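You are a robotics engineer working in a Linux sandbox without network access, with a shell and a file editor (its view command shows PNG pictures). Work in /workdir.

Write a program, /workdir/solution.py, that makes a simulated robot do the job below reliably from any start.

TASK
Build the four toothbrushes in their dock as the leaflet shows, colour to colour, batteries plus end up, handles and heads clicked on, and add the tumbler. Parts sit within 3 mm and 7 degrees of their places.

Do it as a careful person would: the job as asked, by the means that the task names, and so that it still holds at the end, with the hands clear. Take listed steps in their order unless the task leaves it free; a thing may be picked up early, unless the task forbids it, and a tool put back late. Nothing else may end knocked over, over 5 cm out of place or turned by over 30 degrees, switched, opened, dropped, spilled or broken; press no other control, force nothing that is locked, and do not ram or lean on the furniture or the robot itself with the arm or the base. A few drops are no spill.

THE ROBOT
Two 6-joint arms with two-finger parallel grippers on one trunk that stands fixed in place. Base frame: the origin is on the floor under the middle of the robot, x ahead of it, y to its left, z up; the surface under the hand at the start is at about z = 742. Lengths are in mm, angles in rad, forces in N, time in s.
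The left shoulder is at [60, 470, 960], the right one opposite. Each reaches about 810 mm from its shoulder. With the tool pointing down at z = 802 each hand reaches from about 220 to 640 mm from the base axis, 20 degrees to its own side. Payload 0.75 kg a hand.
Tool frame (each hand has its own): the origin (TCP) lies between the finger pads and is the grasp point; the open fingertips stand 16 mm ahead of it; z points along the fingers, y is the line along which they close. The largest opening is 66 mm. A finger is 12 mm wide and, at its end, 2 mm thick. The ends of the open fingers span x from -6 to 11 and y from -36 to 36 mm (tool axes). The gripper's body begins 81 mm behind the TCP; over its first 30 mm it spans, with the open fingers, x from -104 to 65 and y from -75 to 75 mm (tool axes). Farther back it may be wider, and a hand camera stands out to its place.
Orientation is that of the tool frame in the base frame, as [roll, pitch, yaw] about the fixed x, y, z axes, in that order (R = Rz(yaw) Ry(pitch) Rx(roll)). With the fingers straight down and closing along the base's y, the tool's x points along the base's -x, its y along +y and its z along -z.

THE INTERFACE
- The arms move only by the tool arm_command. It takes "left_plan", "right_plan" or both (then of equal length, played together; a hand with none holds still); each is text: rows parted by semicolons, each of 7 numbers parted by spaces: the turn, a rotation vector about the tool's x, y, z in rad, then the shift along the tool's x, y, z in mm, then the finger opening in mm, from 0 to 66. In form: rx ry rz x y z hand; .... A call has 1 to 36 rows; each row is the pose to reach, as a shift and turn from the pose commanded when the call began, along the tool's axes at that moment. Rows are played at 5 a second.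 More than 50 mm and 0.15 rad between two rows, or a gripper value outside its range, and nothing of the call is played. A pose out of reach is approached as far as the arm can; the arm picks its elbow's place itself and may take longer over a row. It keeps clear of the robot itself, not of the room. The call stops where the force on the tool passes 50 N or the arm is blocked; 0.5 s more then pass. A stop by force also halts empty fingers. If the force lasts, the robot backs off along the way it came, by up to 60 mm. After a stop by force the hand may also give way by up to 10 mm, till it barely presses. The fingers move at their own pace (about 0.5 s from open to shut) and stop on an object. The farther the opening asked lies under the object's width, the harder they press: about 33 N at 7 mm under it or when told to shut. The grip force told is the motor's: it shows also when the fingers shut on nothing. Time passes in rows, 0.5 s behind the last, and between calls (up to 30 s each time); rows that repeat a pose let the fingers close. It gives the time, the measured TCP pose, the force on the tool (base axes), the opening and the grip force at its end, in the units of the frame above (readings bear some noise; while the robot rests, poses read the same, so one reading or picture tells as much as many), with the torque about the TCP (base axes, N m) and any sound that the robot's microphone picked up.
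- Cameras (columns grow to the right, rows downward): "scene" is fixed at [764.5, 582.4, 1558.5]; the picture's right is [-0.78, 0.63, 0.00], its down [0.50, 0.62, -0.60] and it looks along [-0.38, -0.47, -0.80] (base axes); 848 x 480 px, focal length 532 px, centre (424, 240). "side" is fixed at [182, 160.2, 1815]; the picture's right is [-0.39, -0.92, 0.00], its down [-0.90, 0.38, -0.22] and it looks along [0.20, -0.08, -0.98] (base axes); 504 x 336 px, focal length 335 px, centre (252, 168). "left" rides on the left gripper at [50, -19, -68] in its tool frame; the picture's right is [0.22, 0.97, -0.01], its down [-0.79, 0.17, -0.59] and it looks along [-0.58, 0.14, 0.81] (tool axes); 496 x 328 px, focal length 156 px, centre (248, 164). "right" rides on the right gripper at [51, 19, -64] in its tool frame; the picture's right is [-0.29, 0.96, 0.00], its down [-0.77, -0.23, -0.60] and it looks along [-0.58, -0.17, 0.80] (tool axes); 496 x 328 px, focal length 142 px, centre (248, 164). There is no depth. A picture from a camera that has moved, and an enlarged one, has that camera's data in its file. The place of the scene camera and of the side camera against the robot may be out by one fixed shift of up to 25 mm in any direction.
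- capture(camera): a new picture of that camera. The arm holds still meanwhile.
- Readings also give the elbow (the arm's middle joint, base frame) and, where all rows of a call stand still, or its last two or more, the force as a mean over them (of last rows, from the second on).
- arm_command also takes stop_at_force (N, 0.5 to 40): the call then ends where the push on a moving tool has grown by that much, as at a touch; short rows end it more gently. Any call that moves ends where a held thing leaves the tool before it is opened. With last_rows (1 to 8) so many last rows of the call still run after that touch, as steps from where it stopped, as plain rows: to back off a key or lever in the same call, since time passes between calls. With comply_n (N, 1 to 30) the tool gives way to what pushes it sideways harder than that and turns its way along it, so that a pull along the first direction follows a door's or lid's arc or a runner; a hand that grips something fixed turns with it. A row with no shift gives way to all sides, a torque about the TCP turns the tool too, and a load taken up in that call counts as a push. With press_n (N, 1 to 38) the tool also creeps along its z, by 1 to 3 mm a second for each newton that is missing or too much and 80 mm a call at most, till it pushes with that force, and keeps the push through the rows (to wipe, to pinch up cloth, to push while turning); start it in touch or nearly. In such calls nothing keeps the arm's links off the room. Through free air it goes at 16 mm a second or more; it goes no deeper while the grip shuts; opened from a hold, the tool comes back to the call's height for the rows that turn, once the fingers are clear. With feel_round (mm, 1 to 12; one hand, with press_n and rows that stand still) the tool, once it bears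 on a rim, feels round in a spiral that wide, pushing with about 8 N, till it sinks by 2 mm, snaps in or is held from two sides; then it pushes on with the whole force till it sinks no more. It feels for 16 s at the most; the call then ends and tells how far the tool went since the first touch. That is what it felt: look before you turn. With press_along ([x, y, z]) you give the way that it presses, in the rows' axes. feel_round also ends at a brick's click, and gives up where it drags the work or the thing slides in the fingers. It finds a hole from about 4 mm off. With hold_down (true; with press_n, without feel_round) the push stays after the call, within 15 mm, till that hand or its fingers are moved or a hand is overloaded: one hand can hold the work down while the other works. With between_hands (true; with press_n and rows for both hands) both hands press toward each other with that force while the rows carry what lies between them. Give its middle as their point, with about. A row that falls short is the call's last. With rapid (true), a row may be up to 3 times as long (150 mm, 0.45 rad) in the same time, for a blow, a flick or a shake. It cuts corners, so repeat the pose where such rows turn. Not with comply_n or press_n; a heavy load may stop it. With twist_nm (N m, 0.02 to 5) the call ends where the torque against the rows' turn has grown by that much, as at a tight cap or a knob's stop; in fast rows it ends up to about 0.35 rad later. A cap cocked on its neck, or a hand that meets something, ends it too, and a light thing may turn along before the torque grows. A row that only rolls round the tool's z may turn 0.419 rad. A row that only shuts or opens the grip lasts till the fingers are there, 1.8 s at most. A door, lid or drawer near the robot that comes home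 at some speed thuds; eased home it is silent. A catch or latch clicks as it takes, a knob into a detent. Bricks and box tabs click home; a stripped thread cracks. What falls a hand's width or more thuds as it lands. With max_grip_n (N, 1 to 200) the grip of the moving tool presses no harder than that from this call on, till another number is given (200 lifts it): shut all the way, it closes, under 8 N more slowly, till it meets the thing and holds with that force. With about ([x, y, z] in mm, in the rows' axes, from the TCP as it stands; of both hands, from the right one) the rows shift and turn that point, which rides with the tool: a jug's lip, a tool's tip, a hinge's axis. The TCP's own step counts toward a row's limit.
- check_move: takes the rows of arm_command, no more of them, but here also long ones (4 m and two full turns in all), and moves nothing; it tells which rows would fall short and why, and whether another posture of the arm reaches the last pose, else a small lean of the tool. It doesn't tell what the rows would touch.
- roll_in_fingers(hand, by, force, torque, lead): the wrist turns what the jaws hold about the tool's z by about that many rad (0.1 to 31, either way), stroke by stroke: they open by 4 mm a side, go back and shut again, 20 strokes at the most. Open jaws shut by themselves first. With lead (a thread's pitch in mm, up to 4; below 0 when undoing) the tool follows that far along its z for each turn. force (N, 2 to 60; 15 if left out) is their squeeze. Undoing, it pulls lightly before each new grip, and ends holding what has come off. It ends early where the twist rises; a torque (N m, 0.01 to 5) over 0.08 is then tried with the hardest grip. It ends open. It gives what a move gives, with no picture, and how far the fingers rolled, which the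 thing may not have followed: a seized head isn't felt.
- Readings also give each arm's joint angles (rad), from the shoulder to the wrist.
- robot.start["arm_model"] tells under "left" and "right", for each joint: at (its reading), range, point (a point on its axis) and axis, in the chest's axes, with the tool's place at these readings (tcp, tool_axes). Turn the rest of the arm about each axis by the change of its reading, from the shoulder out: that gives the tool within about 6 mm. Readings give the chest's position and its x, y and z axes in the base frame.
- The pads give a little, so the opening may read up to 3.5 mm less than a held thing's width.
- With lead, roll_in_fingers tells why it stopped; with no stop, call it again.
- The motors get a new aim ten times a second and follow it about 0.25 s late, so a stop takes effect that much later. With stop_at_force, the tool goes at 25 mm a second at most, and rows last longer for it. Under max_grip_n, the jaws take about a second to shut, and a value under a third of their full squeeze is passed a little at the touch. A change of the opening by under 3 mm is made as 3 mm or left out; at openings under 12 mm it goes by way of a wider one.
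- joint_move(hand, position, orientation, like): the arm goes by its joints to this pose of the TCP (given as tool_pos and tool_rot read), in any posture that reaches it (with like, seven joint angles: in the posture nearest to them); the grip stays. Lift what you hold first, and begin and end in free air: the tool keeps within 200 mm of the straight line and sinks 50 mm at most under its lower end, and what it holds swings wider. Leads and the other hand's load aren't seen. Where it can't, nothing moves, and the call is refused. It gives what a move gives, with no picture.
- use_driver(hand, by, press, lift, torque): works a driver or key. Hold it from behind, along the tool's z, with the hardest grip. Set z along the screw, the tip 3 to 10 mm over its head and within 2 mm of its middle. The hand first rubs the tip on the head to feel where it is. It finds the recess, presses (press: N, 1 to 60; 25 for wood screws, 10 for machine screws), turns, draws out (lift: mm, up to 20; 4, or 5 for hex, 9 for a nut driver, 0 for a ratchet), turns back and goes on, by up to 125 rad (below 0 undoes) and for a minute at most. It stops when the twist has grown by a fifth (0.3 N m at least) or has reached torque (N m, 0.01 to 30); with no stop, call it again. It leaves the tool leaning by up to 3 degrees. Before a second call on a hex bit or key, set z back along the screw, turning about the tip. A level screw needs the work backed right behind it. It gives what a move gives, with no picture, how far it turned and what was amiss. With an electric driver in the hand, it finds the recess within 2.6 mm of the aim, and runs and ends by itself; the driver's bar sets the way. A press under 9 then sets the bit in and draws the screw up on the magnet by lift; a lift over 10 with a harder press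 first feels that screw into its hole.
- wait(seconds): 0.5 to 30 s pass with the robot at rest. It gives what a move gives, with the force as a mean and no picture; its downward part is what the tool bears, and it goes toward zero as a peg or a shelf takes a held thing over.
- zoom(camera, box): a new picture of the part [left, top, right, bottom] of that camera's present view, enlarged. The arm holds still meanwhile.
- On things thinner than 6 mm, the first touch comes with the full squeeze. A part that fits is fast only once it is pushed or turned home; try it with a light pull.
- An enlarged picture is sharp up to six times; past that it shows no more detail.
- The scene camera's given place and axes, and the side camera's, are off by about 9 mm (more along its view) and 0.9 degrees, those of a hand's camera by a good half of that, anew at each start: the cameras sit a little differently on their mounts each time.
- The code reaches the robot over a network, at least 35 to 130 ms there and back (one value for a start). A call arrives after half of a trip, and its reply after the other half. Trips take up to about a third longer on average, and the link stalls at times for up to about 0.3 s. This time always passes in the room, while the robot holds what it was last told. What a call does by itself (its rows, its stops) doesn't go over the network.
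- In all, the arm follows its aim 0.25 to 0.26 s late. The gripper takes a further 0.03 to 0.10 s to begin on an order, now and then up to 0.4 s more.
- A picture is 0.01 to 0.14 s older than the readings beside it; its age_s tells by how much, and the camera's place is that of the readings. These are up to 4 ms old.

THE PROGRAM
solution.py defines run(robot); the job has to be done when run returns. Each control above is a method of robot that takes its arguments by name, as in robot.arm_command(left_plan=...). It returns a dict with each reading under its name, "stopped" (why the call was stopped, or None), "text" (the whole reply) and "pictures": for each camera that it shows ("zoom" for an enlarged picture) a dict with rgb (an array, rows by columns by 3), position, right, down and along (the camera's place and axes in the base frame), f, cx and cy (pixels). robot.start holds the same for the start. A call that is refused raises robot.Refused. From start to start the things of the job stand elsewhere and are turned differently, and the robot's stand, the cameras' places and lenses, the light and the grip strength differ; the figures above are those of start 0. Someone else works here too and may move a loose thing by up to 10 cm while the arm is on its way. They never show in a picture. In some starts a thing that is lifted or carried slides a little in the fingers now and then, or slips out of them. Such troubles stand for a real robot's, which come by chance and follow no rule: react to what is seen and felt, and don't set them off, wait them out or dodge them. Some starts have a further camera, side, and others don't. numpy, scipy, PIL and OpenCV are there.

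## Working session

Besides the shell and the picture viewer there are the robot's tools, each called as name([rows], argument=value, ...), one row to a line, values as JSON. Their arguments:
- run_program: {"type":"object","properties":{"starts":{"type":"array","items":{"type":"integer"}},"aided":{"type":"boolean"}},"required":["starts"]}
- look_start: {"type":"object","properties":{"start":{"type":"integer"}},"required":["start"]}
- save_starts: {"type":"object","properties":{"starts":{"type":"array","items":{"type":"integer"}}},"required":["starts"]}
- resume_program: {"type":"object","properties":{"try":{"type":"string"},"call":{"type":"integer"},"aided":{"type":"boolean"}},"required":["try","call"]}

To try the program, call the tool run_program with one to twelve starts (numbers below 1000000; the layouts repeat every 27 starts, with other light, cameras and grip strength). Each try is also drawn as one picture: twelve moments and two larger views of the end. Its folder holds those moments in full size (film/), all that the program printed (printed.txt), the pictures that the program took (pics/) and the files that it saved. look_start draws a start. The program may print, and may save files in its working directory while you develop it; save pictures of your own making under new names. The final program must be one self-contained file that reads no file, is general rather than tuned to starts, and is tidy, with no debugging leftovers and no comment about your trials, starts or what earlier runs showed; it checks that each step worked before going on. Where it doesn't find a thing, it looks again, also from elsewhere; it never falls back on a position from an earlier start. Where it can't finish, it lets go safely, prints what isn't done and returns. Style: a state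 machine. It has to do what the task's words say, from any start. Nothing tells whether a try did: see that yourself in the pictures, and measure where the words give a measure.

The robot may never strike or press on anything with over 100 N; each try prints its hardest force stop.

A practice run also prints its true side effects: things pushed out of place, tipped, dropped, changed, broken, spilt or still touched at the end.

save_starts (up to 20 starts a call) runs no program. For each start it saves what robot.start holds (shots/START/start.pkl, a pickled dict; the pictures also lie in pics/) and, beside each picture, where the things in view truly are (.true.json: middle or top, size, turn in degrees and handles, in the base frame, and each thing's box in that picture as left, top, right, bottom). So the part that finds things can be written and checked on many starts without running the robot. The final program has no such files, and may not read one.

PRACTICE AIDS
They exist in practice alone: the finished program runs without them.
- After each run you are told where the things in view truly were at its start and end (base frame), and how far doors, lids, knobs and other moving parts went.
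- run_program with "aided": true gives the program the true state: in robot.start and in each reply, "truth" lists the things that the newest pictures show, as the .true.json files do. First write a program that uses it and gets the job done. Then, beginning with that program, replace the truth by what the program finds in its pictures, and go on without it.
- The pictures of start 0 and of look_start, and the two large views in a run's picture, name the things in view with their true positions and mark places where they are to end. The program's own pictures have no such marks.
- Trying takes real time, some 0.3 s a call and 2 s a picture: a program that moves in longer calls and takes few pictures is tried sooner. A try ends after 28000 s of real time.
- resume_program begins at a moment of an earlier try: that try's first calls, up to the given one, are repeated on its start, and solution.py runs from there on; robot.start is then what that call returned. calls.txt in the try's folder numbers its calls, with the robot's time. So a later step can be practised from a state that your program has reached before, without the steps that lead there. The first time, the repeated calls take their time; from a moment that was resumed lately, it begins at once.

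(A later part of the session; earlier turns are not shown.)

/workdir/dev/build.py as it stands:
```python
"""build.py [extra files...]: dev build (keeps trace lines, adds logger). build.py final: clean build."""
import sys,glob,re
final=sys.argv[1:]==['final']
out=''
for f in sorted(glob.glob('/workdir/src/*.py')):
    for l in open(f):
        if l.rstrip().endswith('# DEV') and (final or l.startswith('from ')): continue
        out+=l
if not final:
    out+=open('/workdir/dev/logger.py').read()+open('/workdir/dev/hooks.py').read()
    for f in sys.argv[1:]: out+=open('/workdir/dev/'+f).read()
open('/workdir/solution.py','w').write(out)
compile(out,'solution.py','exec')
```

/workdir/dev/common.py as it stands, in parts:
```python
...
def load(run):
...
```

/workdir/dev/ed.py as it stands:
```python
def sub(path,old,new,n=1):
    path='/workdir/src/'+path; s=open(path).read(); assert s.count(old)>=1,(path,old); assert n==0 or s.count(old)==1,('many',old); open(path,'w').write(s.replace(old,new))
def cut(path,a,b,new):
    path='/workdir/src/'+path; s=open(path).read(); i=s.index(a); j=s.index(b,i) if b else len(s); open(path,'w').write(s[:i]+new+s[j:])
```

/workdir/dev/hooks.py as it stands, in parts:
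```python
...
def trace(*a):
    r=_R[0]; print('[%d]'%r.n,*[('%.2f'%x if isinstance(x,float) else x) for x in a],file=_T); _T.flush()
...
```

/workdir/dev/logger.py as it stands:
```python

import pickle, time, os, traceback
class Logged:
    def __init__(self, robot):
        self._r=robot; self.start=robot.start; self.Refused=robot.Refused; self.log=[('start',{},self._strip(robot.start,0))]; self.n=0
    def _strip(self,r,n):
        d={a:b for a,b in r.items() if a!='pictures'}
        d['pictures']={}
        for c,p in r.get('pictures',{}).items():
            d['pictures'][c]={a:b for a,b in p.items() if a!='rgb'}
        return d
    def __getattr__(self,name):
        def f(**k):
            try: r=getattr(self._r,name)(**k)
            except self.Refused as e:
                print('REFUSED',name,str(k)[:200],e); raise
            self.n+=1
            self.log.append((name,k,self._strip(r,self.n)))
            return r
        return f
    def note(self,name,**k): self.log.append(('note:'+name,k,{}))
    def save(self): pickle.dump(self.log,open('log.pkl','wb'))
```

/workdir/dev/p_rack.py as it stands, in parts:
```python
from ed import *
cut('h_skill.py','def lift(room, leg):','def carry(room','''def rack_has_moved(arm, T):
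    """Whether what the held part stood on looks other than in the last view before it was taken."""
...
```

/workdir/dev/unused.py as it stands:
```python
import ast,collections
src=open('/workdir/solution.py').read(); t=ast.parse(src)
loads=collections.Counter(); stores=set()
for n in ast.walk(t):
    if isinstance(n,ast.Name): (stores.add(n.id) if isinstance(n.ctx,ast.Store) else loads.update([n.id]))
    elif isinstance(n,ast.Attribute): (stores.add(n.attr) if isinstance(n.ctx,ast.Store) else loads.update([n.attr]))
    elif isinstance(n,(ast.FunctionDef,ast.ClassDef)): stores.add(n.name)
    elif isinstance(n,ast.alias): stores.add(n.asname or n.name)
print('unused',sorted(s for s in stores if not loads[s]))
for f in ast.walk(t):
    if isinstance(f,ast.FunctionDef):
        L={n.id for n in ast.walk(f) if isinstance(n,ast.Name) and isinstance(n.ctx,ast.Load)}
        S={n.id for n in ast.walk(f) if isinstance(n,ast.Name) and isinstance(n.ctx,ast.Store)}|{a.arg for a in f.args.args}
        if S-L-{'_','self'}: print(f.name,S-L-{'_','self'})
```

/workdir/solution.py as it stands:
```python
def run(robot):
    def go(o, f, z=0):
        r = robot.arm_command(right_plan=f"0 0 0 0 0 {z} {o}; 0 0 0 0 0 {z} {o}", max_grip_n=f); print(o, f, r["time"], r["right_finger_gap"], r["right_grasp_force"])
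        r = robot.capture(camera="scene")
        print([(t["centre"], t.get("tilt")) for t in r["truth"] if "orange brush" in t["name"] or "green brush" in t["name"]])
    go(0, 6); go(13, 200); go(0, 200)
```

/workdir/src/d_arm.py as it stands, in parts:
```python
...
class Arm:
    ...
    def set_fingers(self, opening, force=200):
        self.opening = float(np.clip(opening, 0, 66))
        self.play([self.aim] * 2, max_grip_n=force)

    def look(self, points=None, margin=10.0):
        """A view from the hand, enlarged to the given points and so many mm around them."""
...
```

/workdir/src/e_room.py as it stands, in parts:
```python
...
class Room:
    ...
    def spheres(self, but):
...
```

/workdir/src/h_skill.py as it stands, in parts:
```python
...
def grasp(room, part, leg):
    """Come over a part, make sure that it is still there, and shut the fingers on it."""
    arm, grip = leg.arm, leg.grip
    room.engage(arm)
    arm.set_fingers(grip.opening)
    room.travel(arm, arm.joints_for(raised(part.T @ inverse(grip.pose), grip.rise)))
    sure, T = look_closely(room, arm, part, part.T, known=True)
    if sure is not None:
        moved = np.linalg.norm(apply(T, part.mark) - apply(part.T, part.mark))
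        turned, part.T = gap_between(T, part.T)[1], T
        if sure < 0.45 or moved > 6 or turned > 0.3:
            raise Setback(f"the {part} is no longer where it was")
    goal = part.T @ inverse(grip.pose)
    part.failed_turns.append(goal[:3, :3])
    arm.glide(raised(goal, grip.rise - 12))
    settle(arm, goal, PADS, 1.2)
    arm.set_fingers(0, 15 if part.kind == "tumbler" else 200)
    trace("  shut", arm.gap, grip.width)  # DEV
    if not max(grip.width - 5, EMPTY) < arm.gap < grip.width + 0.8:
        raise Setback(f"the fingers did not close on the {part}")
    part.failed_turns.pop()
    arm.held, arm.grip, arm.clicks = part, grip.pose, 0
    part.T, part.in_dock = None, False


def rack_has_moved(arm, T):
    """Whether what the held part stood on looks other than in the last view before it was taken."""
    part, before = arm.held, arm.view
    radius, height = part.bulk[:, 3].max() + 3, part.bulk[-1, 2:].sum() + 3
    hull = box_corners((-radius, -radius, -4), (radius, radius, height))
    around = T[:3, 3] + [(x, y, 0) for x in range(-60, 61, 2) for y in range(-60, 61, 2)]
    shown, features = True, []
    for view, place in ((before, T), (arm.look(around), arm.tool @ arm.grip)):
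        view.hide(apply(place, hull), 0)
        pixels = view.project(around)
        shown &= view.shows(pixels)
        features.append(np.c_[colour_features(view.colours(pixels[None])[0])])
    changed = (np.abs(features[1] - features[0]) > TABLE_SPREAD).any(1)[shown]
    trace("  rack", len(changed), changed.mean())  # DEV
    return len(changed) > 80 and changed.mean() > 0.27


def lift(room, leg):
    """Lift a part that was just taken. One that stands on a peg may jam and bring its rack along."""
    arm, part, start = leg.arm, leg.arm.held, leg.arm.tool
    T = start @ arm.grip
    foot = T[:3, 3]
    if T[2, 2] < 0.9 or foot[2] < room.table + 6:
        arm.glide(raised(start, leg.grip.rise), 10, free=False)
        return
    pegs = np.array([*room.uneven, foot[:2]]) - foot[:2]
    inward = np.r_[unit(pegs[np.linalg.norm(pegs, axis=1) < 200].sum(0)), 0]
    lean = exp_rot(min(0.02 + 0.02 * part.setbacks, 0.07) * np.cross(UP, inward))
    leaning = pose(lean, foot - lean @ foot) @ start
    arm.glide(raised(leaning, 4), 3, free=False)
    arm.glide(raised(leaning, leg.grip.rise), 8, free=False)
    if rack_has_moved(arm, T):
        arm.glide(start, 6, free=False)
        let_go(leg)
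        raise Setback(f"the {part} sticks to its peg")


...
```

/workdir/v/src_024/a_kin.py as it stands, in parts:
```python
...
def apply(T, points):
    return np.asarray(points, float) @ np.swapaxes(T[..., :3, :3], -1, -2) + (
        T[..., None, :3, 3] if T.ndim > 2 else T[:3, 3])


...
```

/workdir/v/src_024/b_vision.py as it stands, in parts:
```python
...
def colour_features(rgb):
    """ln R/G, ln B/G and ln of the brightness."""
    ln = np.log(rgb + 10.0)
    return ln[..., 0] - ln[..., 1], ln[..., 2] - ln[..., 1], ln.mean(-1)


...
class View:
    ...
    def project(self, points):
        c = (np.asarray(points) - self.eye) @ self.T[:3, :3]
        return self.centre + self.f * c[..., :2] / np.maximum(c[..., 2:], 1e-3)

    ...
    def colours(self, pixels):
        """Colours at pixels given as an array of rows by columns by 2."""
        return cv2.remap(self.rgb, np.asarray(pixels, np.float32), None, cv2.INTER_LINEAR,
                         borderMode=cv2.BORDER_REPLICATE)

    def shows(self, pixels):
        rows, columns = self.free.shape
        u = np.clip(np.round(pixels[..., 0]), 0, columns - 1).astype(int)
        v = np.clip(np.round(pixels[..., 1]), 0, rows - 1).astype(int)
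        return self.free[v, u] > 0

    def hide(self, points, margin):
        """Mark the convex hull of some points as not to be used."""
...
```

```bash
cd /workdir/dev && cat > p_gentle.py <<'EOF'
from ed import *
sub('h_skill.py','''    arm.set_fingers(0, 15 if part.kind == "tumbler" else 200)
''','''    if part.kind == "head":  # lined up gently first, lest it jolt the heads beside it
        arm.set_fingers(0, 6)
        arm.set_fingers(arm.gap + 4)
    arm.set_fingers(0, 15 if part.kind == "tumbler" else 200)
''')
cut('h_skill.py','    shown, features = True, []','def lift(room','''    after = arm.look(part.spheres(T)[:, :3], radius + 13)
    shown, features = True, []
    for view, place in ((before, T), (after, arm.tool @ arm.grip)):
        view.hide(apply(place, hull), 0)
        pixels = view.project(around)
        shown &= view.shows(pixels)
        features.append(np.c_[colour_features(view.colours(pixels[None])[0])])
    changes = (features[1] - features[0])[shown]
    trace("  rack", len(changes), (np.abs(changes - np.median(changes, 0)) > TABLE_SPREAD).any(1).mean())  # DEV
    return len(changes) > 80 and (np.abs(changes - np.median(changes, 0)) > TABLE_SPREAD).any(1).mean() > 0.27


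''')
EOF
python p_gentle.py; python - <<'EOF'
from state import *
out=pickle.load(open('/tmp/rack.pkl','rb'))
r=sorted([(round(float((abs(o[2]-np.median(o[2],0))>TABLE_SPREAD).any(1).mean()),2),o[0][1:],o[1]) for o in out])[::-1]; print(r[:7],r[len(r)//2][0])
EOF
cd .. && python dev/build.py final && python dev/arity.py; python dev/unused.py; awk 'length>110' solution.py; grep -n "trace\|DEV\|truth" solution.py; wc solution.py; sed -n 1,50p solution.py
```

```text
[(0.36, '15_start29', 710), (0.18, '18_start56', 598), (0.17, '21_start22', 658), (0.16, '25_start56', 577), (0.08, '15_start29', 634), (0.07, '18_start56', 556), (0.07, '15_start11', 602)] 0.0
bad? 56 eye
bad? 471 eye
bad? 479 eye
bad? 565 eye
bad? 589 eye
bad? 580 eye
bad? 1050 eye
bad? 747 eye
undefined low top
undefined high top
undefined x top
undefined y top
undefined z top
checked
unused ['GREEN', 'PURPLE', '_', '__init__', '__str__']
  2313  14552 115533 solution.py
"""Builds four toothbrushes in their dock and adds the tumbler.

The hand cameras find the dock, which also serves to measure the arms' errors and the size of
the set. Each loose part is found by fitting its shape to the edges in a picture. It is then
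taken, seen again in the fingers, felt into its place, pushed home and checked from the side.
The order is the leaflet's: barrels, batteries, handles, heads, tumbler.
The states of the job are the methods of `Job`, at the end of this file.
"""

import copy
import math
import re
from collections import namedtuple
from contextlib import suppress

import cv2
import numpy as np
from scipy import ndimage
from scipy.optimize import least_squares
from scipy.spatial import ConvexHull, KDTree
from scipy.spatial.transform import Rotation

# ----------------------------------------------------------------------------
# Geometry and arm kinematics (mm, rad; poses are 4 x 4 matrices)
# ----------------------------------------------------------------------------

UP = np.array([0.0, 0.0, 1.0])
JOINTS = [0, 1, 3, 4, 5, 6]  # the third of the seven readings is no joint


def unit(v):
    v = np.asarray(v, float)
    return v / np.maximum(np.linalg.norm(v, axis=-1, keepdims=True), 1e-12)


def exp_rot(v):
    return Rotation.from_rotvec(np.array(v, float)).as_matrix()


def log_rot(R):
    return Rotation.from_matrix(np.array(R)).as_rotvec()


def axis_rot(axis, angle):
    """Rotations about a coordinate axis (0, 1, 2), for an array of angles."""
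    angle = np.asarray(angle, float)
    i, j = (axis + 1) % 3, (axis + 2) % 3
    R = np.zeros(angle.shape + (3, 3))
    R[..., axis, axis] = 1.0
    R[..., i, i] = R[..., j, j] = np.cos(angle)
```

```bash
cd /workdir && cp solution.py v/final_032.py && python dev/build.py
```

```text
(no output)
```

run_program(starts=[22,23,30,36], aided=true)

```text
start 22: the program ran to its end; ended at 1281 s after 885 calls; force stops 0; side effects: none; picture: runs/032_start22/film.png
truly, at the start (base frame, mm): toothbrush dock middle [438.0, 25.0, 754.0], turned -20.0 degrees; orange battery barrel middle [569.0, 186.0, 759.0], turned -177.0 degrees; battery middle [376.0, 200.0, 761.0], turned -49.0 degrees; green battery barrel middle [567.0, 399.0, 759.0], turned 106.0 degrees; battery middle [322.0, 330.0, 761.0], turned -148.0 degrees; purple battery barrel middle [292.0, 161.0, 759.0], turned -51.0 degrees; battery middle [279.0, 316.0, 761.0], turned 71.0 degrees; blue battery barrel middle [272.0, 414.0, 759.0], turned -148.0 degrees; battery middle [413.0, -132.0, 761.0], turned 2.0 degrees; rinsing tumbler middle [493.0, 126.0, 773.0], turned 136.0 degrees; orange motor handle middle [482.0, -496.0, 749.0], turned 132.0 degrees; orange brush head middle [302.0, -283.0, 783.0], turned -91.0 degrees; green motor handle middle [415.0, -311.0, 749.0], turned 100.0 degrees; green brush head middle [320.0, -236.0, 783.0], turned -123.0 degrees; purple motor handle middle [654.0, -347.0, 749.0], turned -110.0 degrees; purple brush head middle [319.0, -135.0, 783.0], turned -90.0 degrees
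truly, at the end (base frame, mm): toothbrush dock middle [438.0, 25.0, 754.0], turned -20.0 degrees; orange battery barrel middle [342.0, 58.0, 773.0], turned -83.0 degrees; green battery barrel middle [388.0, 42.0, 773.0], turned 46.0 degrees; battery middle [389.0, 42.0, 784.0], turned -83.0 degrees; purple battery barrel middle [434.0, 26.0, 773.0], turned 22.0 degrees; battery middle [342.0, 58.0, 784.0], turned -46.0 degrees; blue battery barrel middle [479.0, 10.0, 773.0], turned -98.0 degrees; rinsing tumbler middle [532.0, -9.0, 788.0], turned 36.0 degrees; orange motor handle middle [342.0, 58.0, 831.0], turned -159.0 degrees; orange brush head middle [342.0, 57.0, 892.0], turned -20.0 degrees; green motor handle middle [388.0, 42.0, 831.0], turned -151.0 degrees; green brush head middle [388.0, 41.0, 892.0], turned -19.0 degrees; purple motor handle middle [434.0, 26.0, 831.0], turned -150.0 degrees; purple brush head middle [433.0, 24.0, 892.0], turned -21.0 degrees; blue motor handle middle [479.0, 10.0, 831.0], turned -90.0 degrees; blue brush head middle [478.0, 9.0, 892.0], turned -21.0 degrees
Setback: the orange barrel is no longer where it was
Setback: the orange barrel is not seen where it was
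Setback: the orange barrel is not seen where it was
All four toothbrushes and the tumbler are in the dock.

start 23: the program ran to its end; ended at 1005 s after 717 calls; force stops 0; side effects: none; picture: runs/032_start23/film.png
truly, at the start (base frame, mm): toothbrush dock middle [399.0, 80.0, 766.0], turned -93.0 degrees; orange battery barrel middle [236.0, 187.0, 771.0], turned 89.0 degrees; battery middle [522.0, 199.0, 774.0], turned 155.0 degrees; green battery barrel middle [345.0, 393.0, 771.0], turned -175.0 degrees; battery middle [233.0, 122.0, 774.0], turned -137.0 degrees; purple battery barrel middle [547.0, 448.0, 771.0], turned 93.0 degrees; battery middle [409.0, 316.0, 774.0], turned -85.0 degrees; blue battery barrel middle [554.0, 508.0, 771.0], turned 38.0 degrees; battery middle [288.0, 199.0, 774.0], turned -177.0 degrees; rinsing tumbler middle [538.0, 108.0, 786.0], turned 136.0 degrees; orange motor handle middle [347.0, -366.0, 761.0], turned -52.0 degrees; orange brush head middle [212.0, -219.0, 797.0], turned -102.0 degrees; green motor handle middle [464.0, -332.0, 761.0], turned 95.0 degrees; green brush head middle [240.0, -311.0, 797.0], turned -106.0 degrees; purple motor handle middle [466.0, -194.0, 761.0], turned -152.0 degrees; purple brush head middle [237.0, -260.0, 797.0], turned -79.0 degrees
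truly, at the end (base frame, mm): toothbrush dock middle [398.0, 81.0, 766.0], turned -93.0 degrees; orange battery barrel middle [405.0, 187.0, 786.0], turned -161.0 degrees; battery middle [396.0, 36.0, 797.0], turned 156.0 degrees; green battery barrel middle [401.0, 137.0, 786.0], turned -129.0 degrees; purple battery barrel middle [399.0, 87.0, 786.0], turned 30.0 degrees; battery middle [404.0, 187.0, 797.0], turned -162.0 degrees; blue battery barrel middle [396.0, 36.0, 786.0], turned -69.0 degrees; rinsing tumbler middle [393.0, -23.0, 801.0], turned -121.0 degrees; orange motor handle middle [405.0, 187.0, 846.0], turned -134.0 degrees; orange brush head middle [403.0, 187.0, 910.0], turned -93.0 degrees; green motor handle middle [401.0, 137.0, 846.0], turned -150.0 degrees; green brush head middle [400.0, 137.0, 911.0], turned -94.0 degrees; purple motor handle middle [399.0, 87.0, 846.0], turned -82.0 degrees; purple brush head middle [397.0, 87.0, 910.0], turned -92.0 degrees; blue motor handle middle [396.0, 36.0, 846.0], turned 173.0 degrees; blue brush head middle [394.0, 36.0, 910.0], turned -94.0 degrees
All four toothbrushes and the tumbler are in the dock.

start 30: the program ran to its end; ended at 1245 s after 801 calls; force stops 0; side effects: none; picture: runs/032_start30/film.png
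truly, at the start (base frame, mm): toothbrush dock middle [352.0, 118.0, 764.0], turned -86.0 degrees; orange battery barrel middle [420.0, 589.0, 769.0], turned 10.0 degrees; battery middle [453.0, 511.0, 772.0], turned -136.0 degrees; green battery barrel middle [283.0, 23.0, 769.0], turned -59.0 degrees; battery middle [473.0, 253.0, 772.0], turned -63.0 degrees; purple battery barrel middle [563.0, 361.0, 769.0], turned -13.0 degrees; battery middle [420.0, 253.0, 772.0], turned 16.0 degrees; blue battery barrel middle [263.0, 497.0, 769.0], turned -124.0 degrees; battery middle [444.0, 40.0, 772.0], turned -126.0 degrees; rinsing tumbler middle [534.0, 133.0, 785.0], turned -59.0 degrees; orange motor handle middle [539.0, -50.0, 758.0], turned -176.0 degrees; orange brush head middle [269.0, -217.0, 796.0], turned -133.0 degrees; green motor handle middle [622.0, -245.0, 758.0], turned -96.0 degrees; green brush head middle [329.0, -126.0, 796.0], turned -114.0 degrees; purple motor handle middle [388.0, -273.0, 758.0], turned -159.0 degrees; purple brush head middle [222.0, -242.0, 796.0], turned -138.0 degrees
truly, at the end (base frame, mm): toothbrush dock middle [352.0, 118.0, 764.0], turned -86.0 degrees; orange battery barrel middle [344.0, 234.0, 786.0], turned -83.0 degrees; battery middle [356.0, 69.0, 797.0], turned 145.0 degrees; green battery barrel middle [347.0, 178.0, 786.0], turned -116.0 degrees; purple battery barrel middle [352.0, 125.0, 786.0], turned -86.0 degrees; blue battery barrel middle [356.0, 70.0, 786.0], turned -50.0 degrees; battery middle [352.0, 125.0, 797.0], turned -115.0 degrees; rinsing tumbler middle [360.0, 6.0, 802.0], turned 37.0 degrees; orange motor handle middle [344.0, 234.0, 851.0], turned -124.0 degrees; orange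 brush head middle [342.0, 233.0, 920.0], turned -88.0 degrees; green motor handle middle [347.0, 178.0, 851.0], turned 75.0 degrees; green brush head middle [345.0, 178.0, 920.0], turned -87.0 degrees; purple motor handle middle [352.0, 125.0, 851.0], turned -157.0 degrees; purple brush head middle [350.0, 124.0, 920.0], turned -87.0 degrees; blue motor handle middle [356.0, 70.0, 851.0], turned -69.0 degrees; blue brush head middle [354.0, 70.0, 920.0], turned -86.0 degrees
All four toothbrushes and the tumbler are in the dock.

start 36: the program ran to its end; ended at 1081 s after 771 calls; force stops 0; side effects: none; picture: runs/032_start36/film.png
truly, at the start (base frame, mm): toothbrush dock middle [335.0, -19.0, 761.0], turned -97.0 degrees; orange battery barrel middle [667.0, 251.0, 766.0], turned -43.0 degrees; battery middle [443.0, 462.0, 769.0], turned 70.0 degrees; green battery barrel middle [320.0, 321.0, 766.0], turned 130.0 degrees; battery middle [336.0, 470.0, 769.0], turned 93.0 degrees; purple battery barrel middle [420.0, 168.0, 766.0], turned 2.0 degrees; battery middle [543.0, 212.0, 769.0], turned -76.0 degrees; blue battery barrel middle [500.0, 199.0, 766.0], turned 42.0 degrees; battery middle [297.0, 210.0, 769.0], turned -112.0 degrees; rinsing tumbler middle [519.0, 39.0, 781.0], turned -122.0 degrees; orange motor handle middle [480.0, -311.0, 756.0], turned -108.0 degrees; orange brush head middle [222.0, -270.0, 792.0], turned -73.0 degrees; green motor handle middle [346.0, -418.0, 756.0], turned -145.0 degrees; green brush head middle [257.0, -364.0, 792.0], turned -67.0 degrees; purple motor handle middle [453.0, -47.0, 756.0], turned 57.0 degrees; purple brush head middle [221.0, -213.0, 792.0], turned -83.0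 degrees
truly, at the end (base frame, mm): toothbrush dock middle [334.0, -19.0, 761.0], turned -97.0 degrees; orange battery barrel middle [348.0, 86.0, 781.0], turned -92.0 degrees; battery middle [342.0, 37.0, 792.0], turned -12.0 degrees; green battery barrel middle [342.0, 37.0, 781.0], turned -10.0 degrees; battery middle [348.0, 85.0, 792.0], turned 148.0 degrees; purple battery barrel middle [335.0, -13.0, 781.0], turned 28.0 degrees; battery middle [335.0, -13.0, 792.0], turned -98.0 degrees; blue battery barrel middle [329.0, -62.0, 781.0], turned -18.0 degrees; battery middle [329.0, -62.0, 792.0], turned -48.0 degrees; rinsing tumbler middle [321.0, -120.0, 796.0], turned -66.0 degrees; orange motor handle middle [348.0, 86.0, 841.0], turned -169.0 degrees; orange brush head middle [346.0, 86.0, 904.0], turned -96.0 degrees; green motor handle middle [342.0, 37.0, 841.0], turned -177.0 degrees; green brush head middle [340.0, 37.0, 904.0], turned -98.0 degrees; purple motor handle middle [335.0, -13.0, 841.0], turned 79.0 degrees; purple brush head middle [333.0, -13.0, 904.0], turned -97.0 degrees
Setback: the purple barrel is no longer where it was
Setback: the purple barrel is not seen where it was
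All four toothbrushes and the tumbler are in the dock.
```

```bash
cd /workdir && grep -h "rack" runs/032*/trace.txt | tr '\n' ' '; echo; cd dev; python - <<'EOF'
from common import *
for d in sorted(glob.glob('/workdir/runs/032*')):
    log=[l for l in pickle.load(open(d+'/log.pkl','rb'))[1:] if l[0]=='arm_command']
    for i,(n,k,r) in enumerate(log):
        if k.get('max_grip_n')==6:
            s='left' if 'left_plan' in k else 'right'
            print(d[-7:],[(l[2][s+'_finger_gap'],l[2][s+'_grasp_force']) for l in log[i:i+3]])
EOF
cd ..; grep -n "orange barrel" runs/032_start22/trace.txt | cut -c1-140 | head -50
```

```text
[588]   rack 1461 0.00 [658]   rack 679 0.00 [698]   rack 683 0.07 [766]   rack 776 0.00 [499]   rack 1062 0.00 [538]   rack 1332 0.04 [576]   rack 1313 0.00 [644]   rack 773 0.00 [566]   rack 1289 0.07 [622]   rack 1253 0.00 [688]   rack 1463 0.00 [731]   rack 1094 0.00 [551]   rack 1221 0.01 [587]   rack 1514 0.02 [634]   rack 1460 0.00 [697]   rack 1225 0.01 
start22 [(12.2, 7.8), (16.4, 0.0), (11.4, 28.9)]
start22 [(12.2, 5.4), (16.4, 0.1), (11.7, 29.2)]
start22 [(12.2, 6.0), (16.1, 0.1), (11.7, 28.9)]
start22 [(9.1, 11.9), (13.0, 0.1), (8.3, 28.9)]
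start22 [(12.2, 5.5), (16.1, 0.1), (11.4, 28.9)]
start22 [(8.6, 24.5), (13.0, 0.1), (8.8, 29.2)]
start22 [(12.2, 6.3), (16.1, 0.0), (11.4, 28.9)]
start23 [(13.0, 4.9), (17.0, 0.0), (12.0, 32.7)]
start23 [(13.0, 4.0), (16.8, 0.1), (12.0, 33.0)]
start23 [(12.5, 6.1), (16.6, 0.2), (12.0, 33.3)]
start23 [(12.7, 6.9), (16.8, 0.0), (12.0, 33.0)]
start23 [(12.7, 5.5), (16.8, 0.0), (12.0, 33.5)]
start30 [(14.1, 5.3), (18.1, 0.2), (13.2, 21.2)]
start30 [(14.1, 4.4), (18.1, 0.0), (13.2, 21.2)]
start30 [(14.5, 5.6), (18.5, 0.0), (13.7, 20.9)]
start30 [(14.1, 4.6), (18.1, 0.1), (13.4, 21.0)]
start30 [(9.9, 8.3), (13.9, 0.1), (9.7, 21.4)]
start36 [(12.6, 5.5), (16.6, 0.0), (12.2, 21.6)]
start36 [(12.9, 5.3), (17.0, 0.1), (12.2, 20.9)]
start36 [(12.9, 5.6), (17.0, 0.0), (12.2, 21.9)]
start36 [(12.9, 6.1), (17.0, 0.0), (12.2, 21.1)]
112:[131]   close orange barrel 1.00 130 1.00 [-0.06  0.15  0.2 ] -4.76
192:[232] STATE locate orange barrel
193:[234]   close orange barrel 1.00 138 1.00 [ 0.25 -0.06  0.32] -9.30
195:[236] STATE take orange barrel
196:[236] plan orange barrel end 0 side 0 grip (0, 12) lateral 0.00 cost 1.27 0.62 direct 1.27
197:[239]   close orange barrel 0.10 13 0.00 [16.94  3.47  1.6 ] -9.10
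198:[239] SETBACK the orange barrel is no longer where it was
199:[239] STATE recover orange barrel
200:[240] STATE choose orange barrel
201:[240] STATE locate orange barrel
202:[242]   close orange barrel 0.11 14 0.00 [ 0.32 -1.15 -0.  ] -9.13
203:[244]   close orange barrel 0.07 9 0.00 [10.47 -3.05  0.86] -9.15
204:[244] SETBACK the orange barrel is not seen where it was
205:[244] STATE recover orange barrel
206:[244] STATE choose orange barrel
207:[244] STATE search orange barrel
209:[248]   hidden orange barrel [1 1 0]
210:[249]   close orange barrel 0.90 45 0.74 [-0.21  0.25  0.48] -70.40
211:[250]   hidden orange barrel [1 1 0]
212:[250] STATE locate orange barrel
213:[253]   close orange barrel 0.40 36 0.26 [ 2.56  3.62 -0.02] -63.15
214:[255]   close orange barrel 0.33 41 0.25 [ 12.82 -38.89  -0.47] 113.98
215:[255] SETBACK the orange barrel is not seen where it was
216:[255] STATE recover orange barrel
217:[255] STATE choose orange barrel
218:[255] STATE search orange barrel
220:[259]   close orange barrel 0.99 129 0.99 [ 0.26  0.06 -0.4 ] -0.04
221:[260]   close orange barrel 0.42 38 0.29 [-4.75 -1.85 -0.32] 22.72
222:[261]   close orange barrel 0.50 45 0.41 [ 2.69 -1.27  0.72] -164.73
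223:[261] STATE locate orange barrel
224:[263]   close orange barrel 1.00 136 1.00 [0.05 0.37 0.44] -1.69
226:[265] STATE take orange barrel
227:[265] plan orange barrel end 0 side 0 grip (0, 24) lateral 0.00 cost 2.48 1.76 direct 2.48
228:[268]   close orange barrel 1.00 134 1.00 [-0.36 -0.45 -0.35] -2.60
232:[274] STATE seat orange barrel
240:[285] STATE verify orange barrel
242:[288]   close orange barrel 0.95 97 0.00 [-0.2   0.    0.51] 77.51
243:[288]   offset orange barrel [-0.19 -0.06  0.51 -0.65 -0.09 96.09] False [  0.   -0.9   0.1   0.  -72. ]
244:[288] STATE choose orange barrel
```

```bash
cd /workdir && python dev/build.py final && cmp solution.py v/final_032.py && echo same
```

```text
same
```

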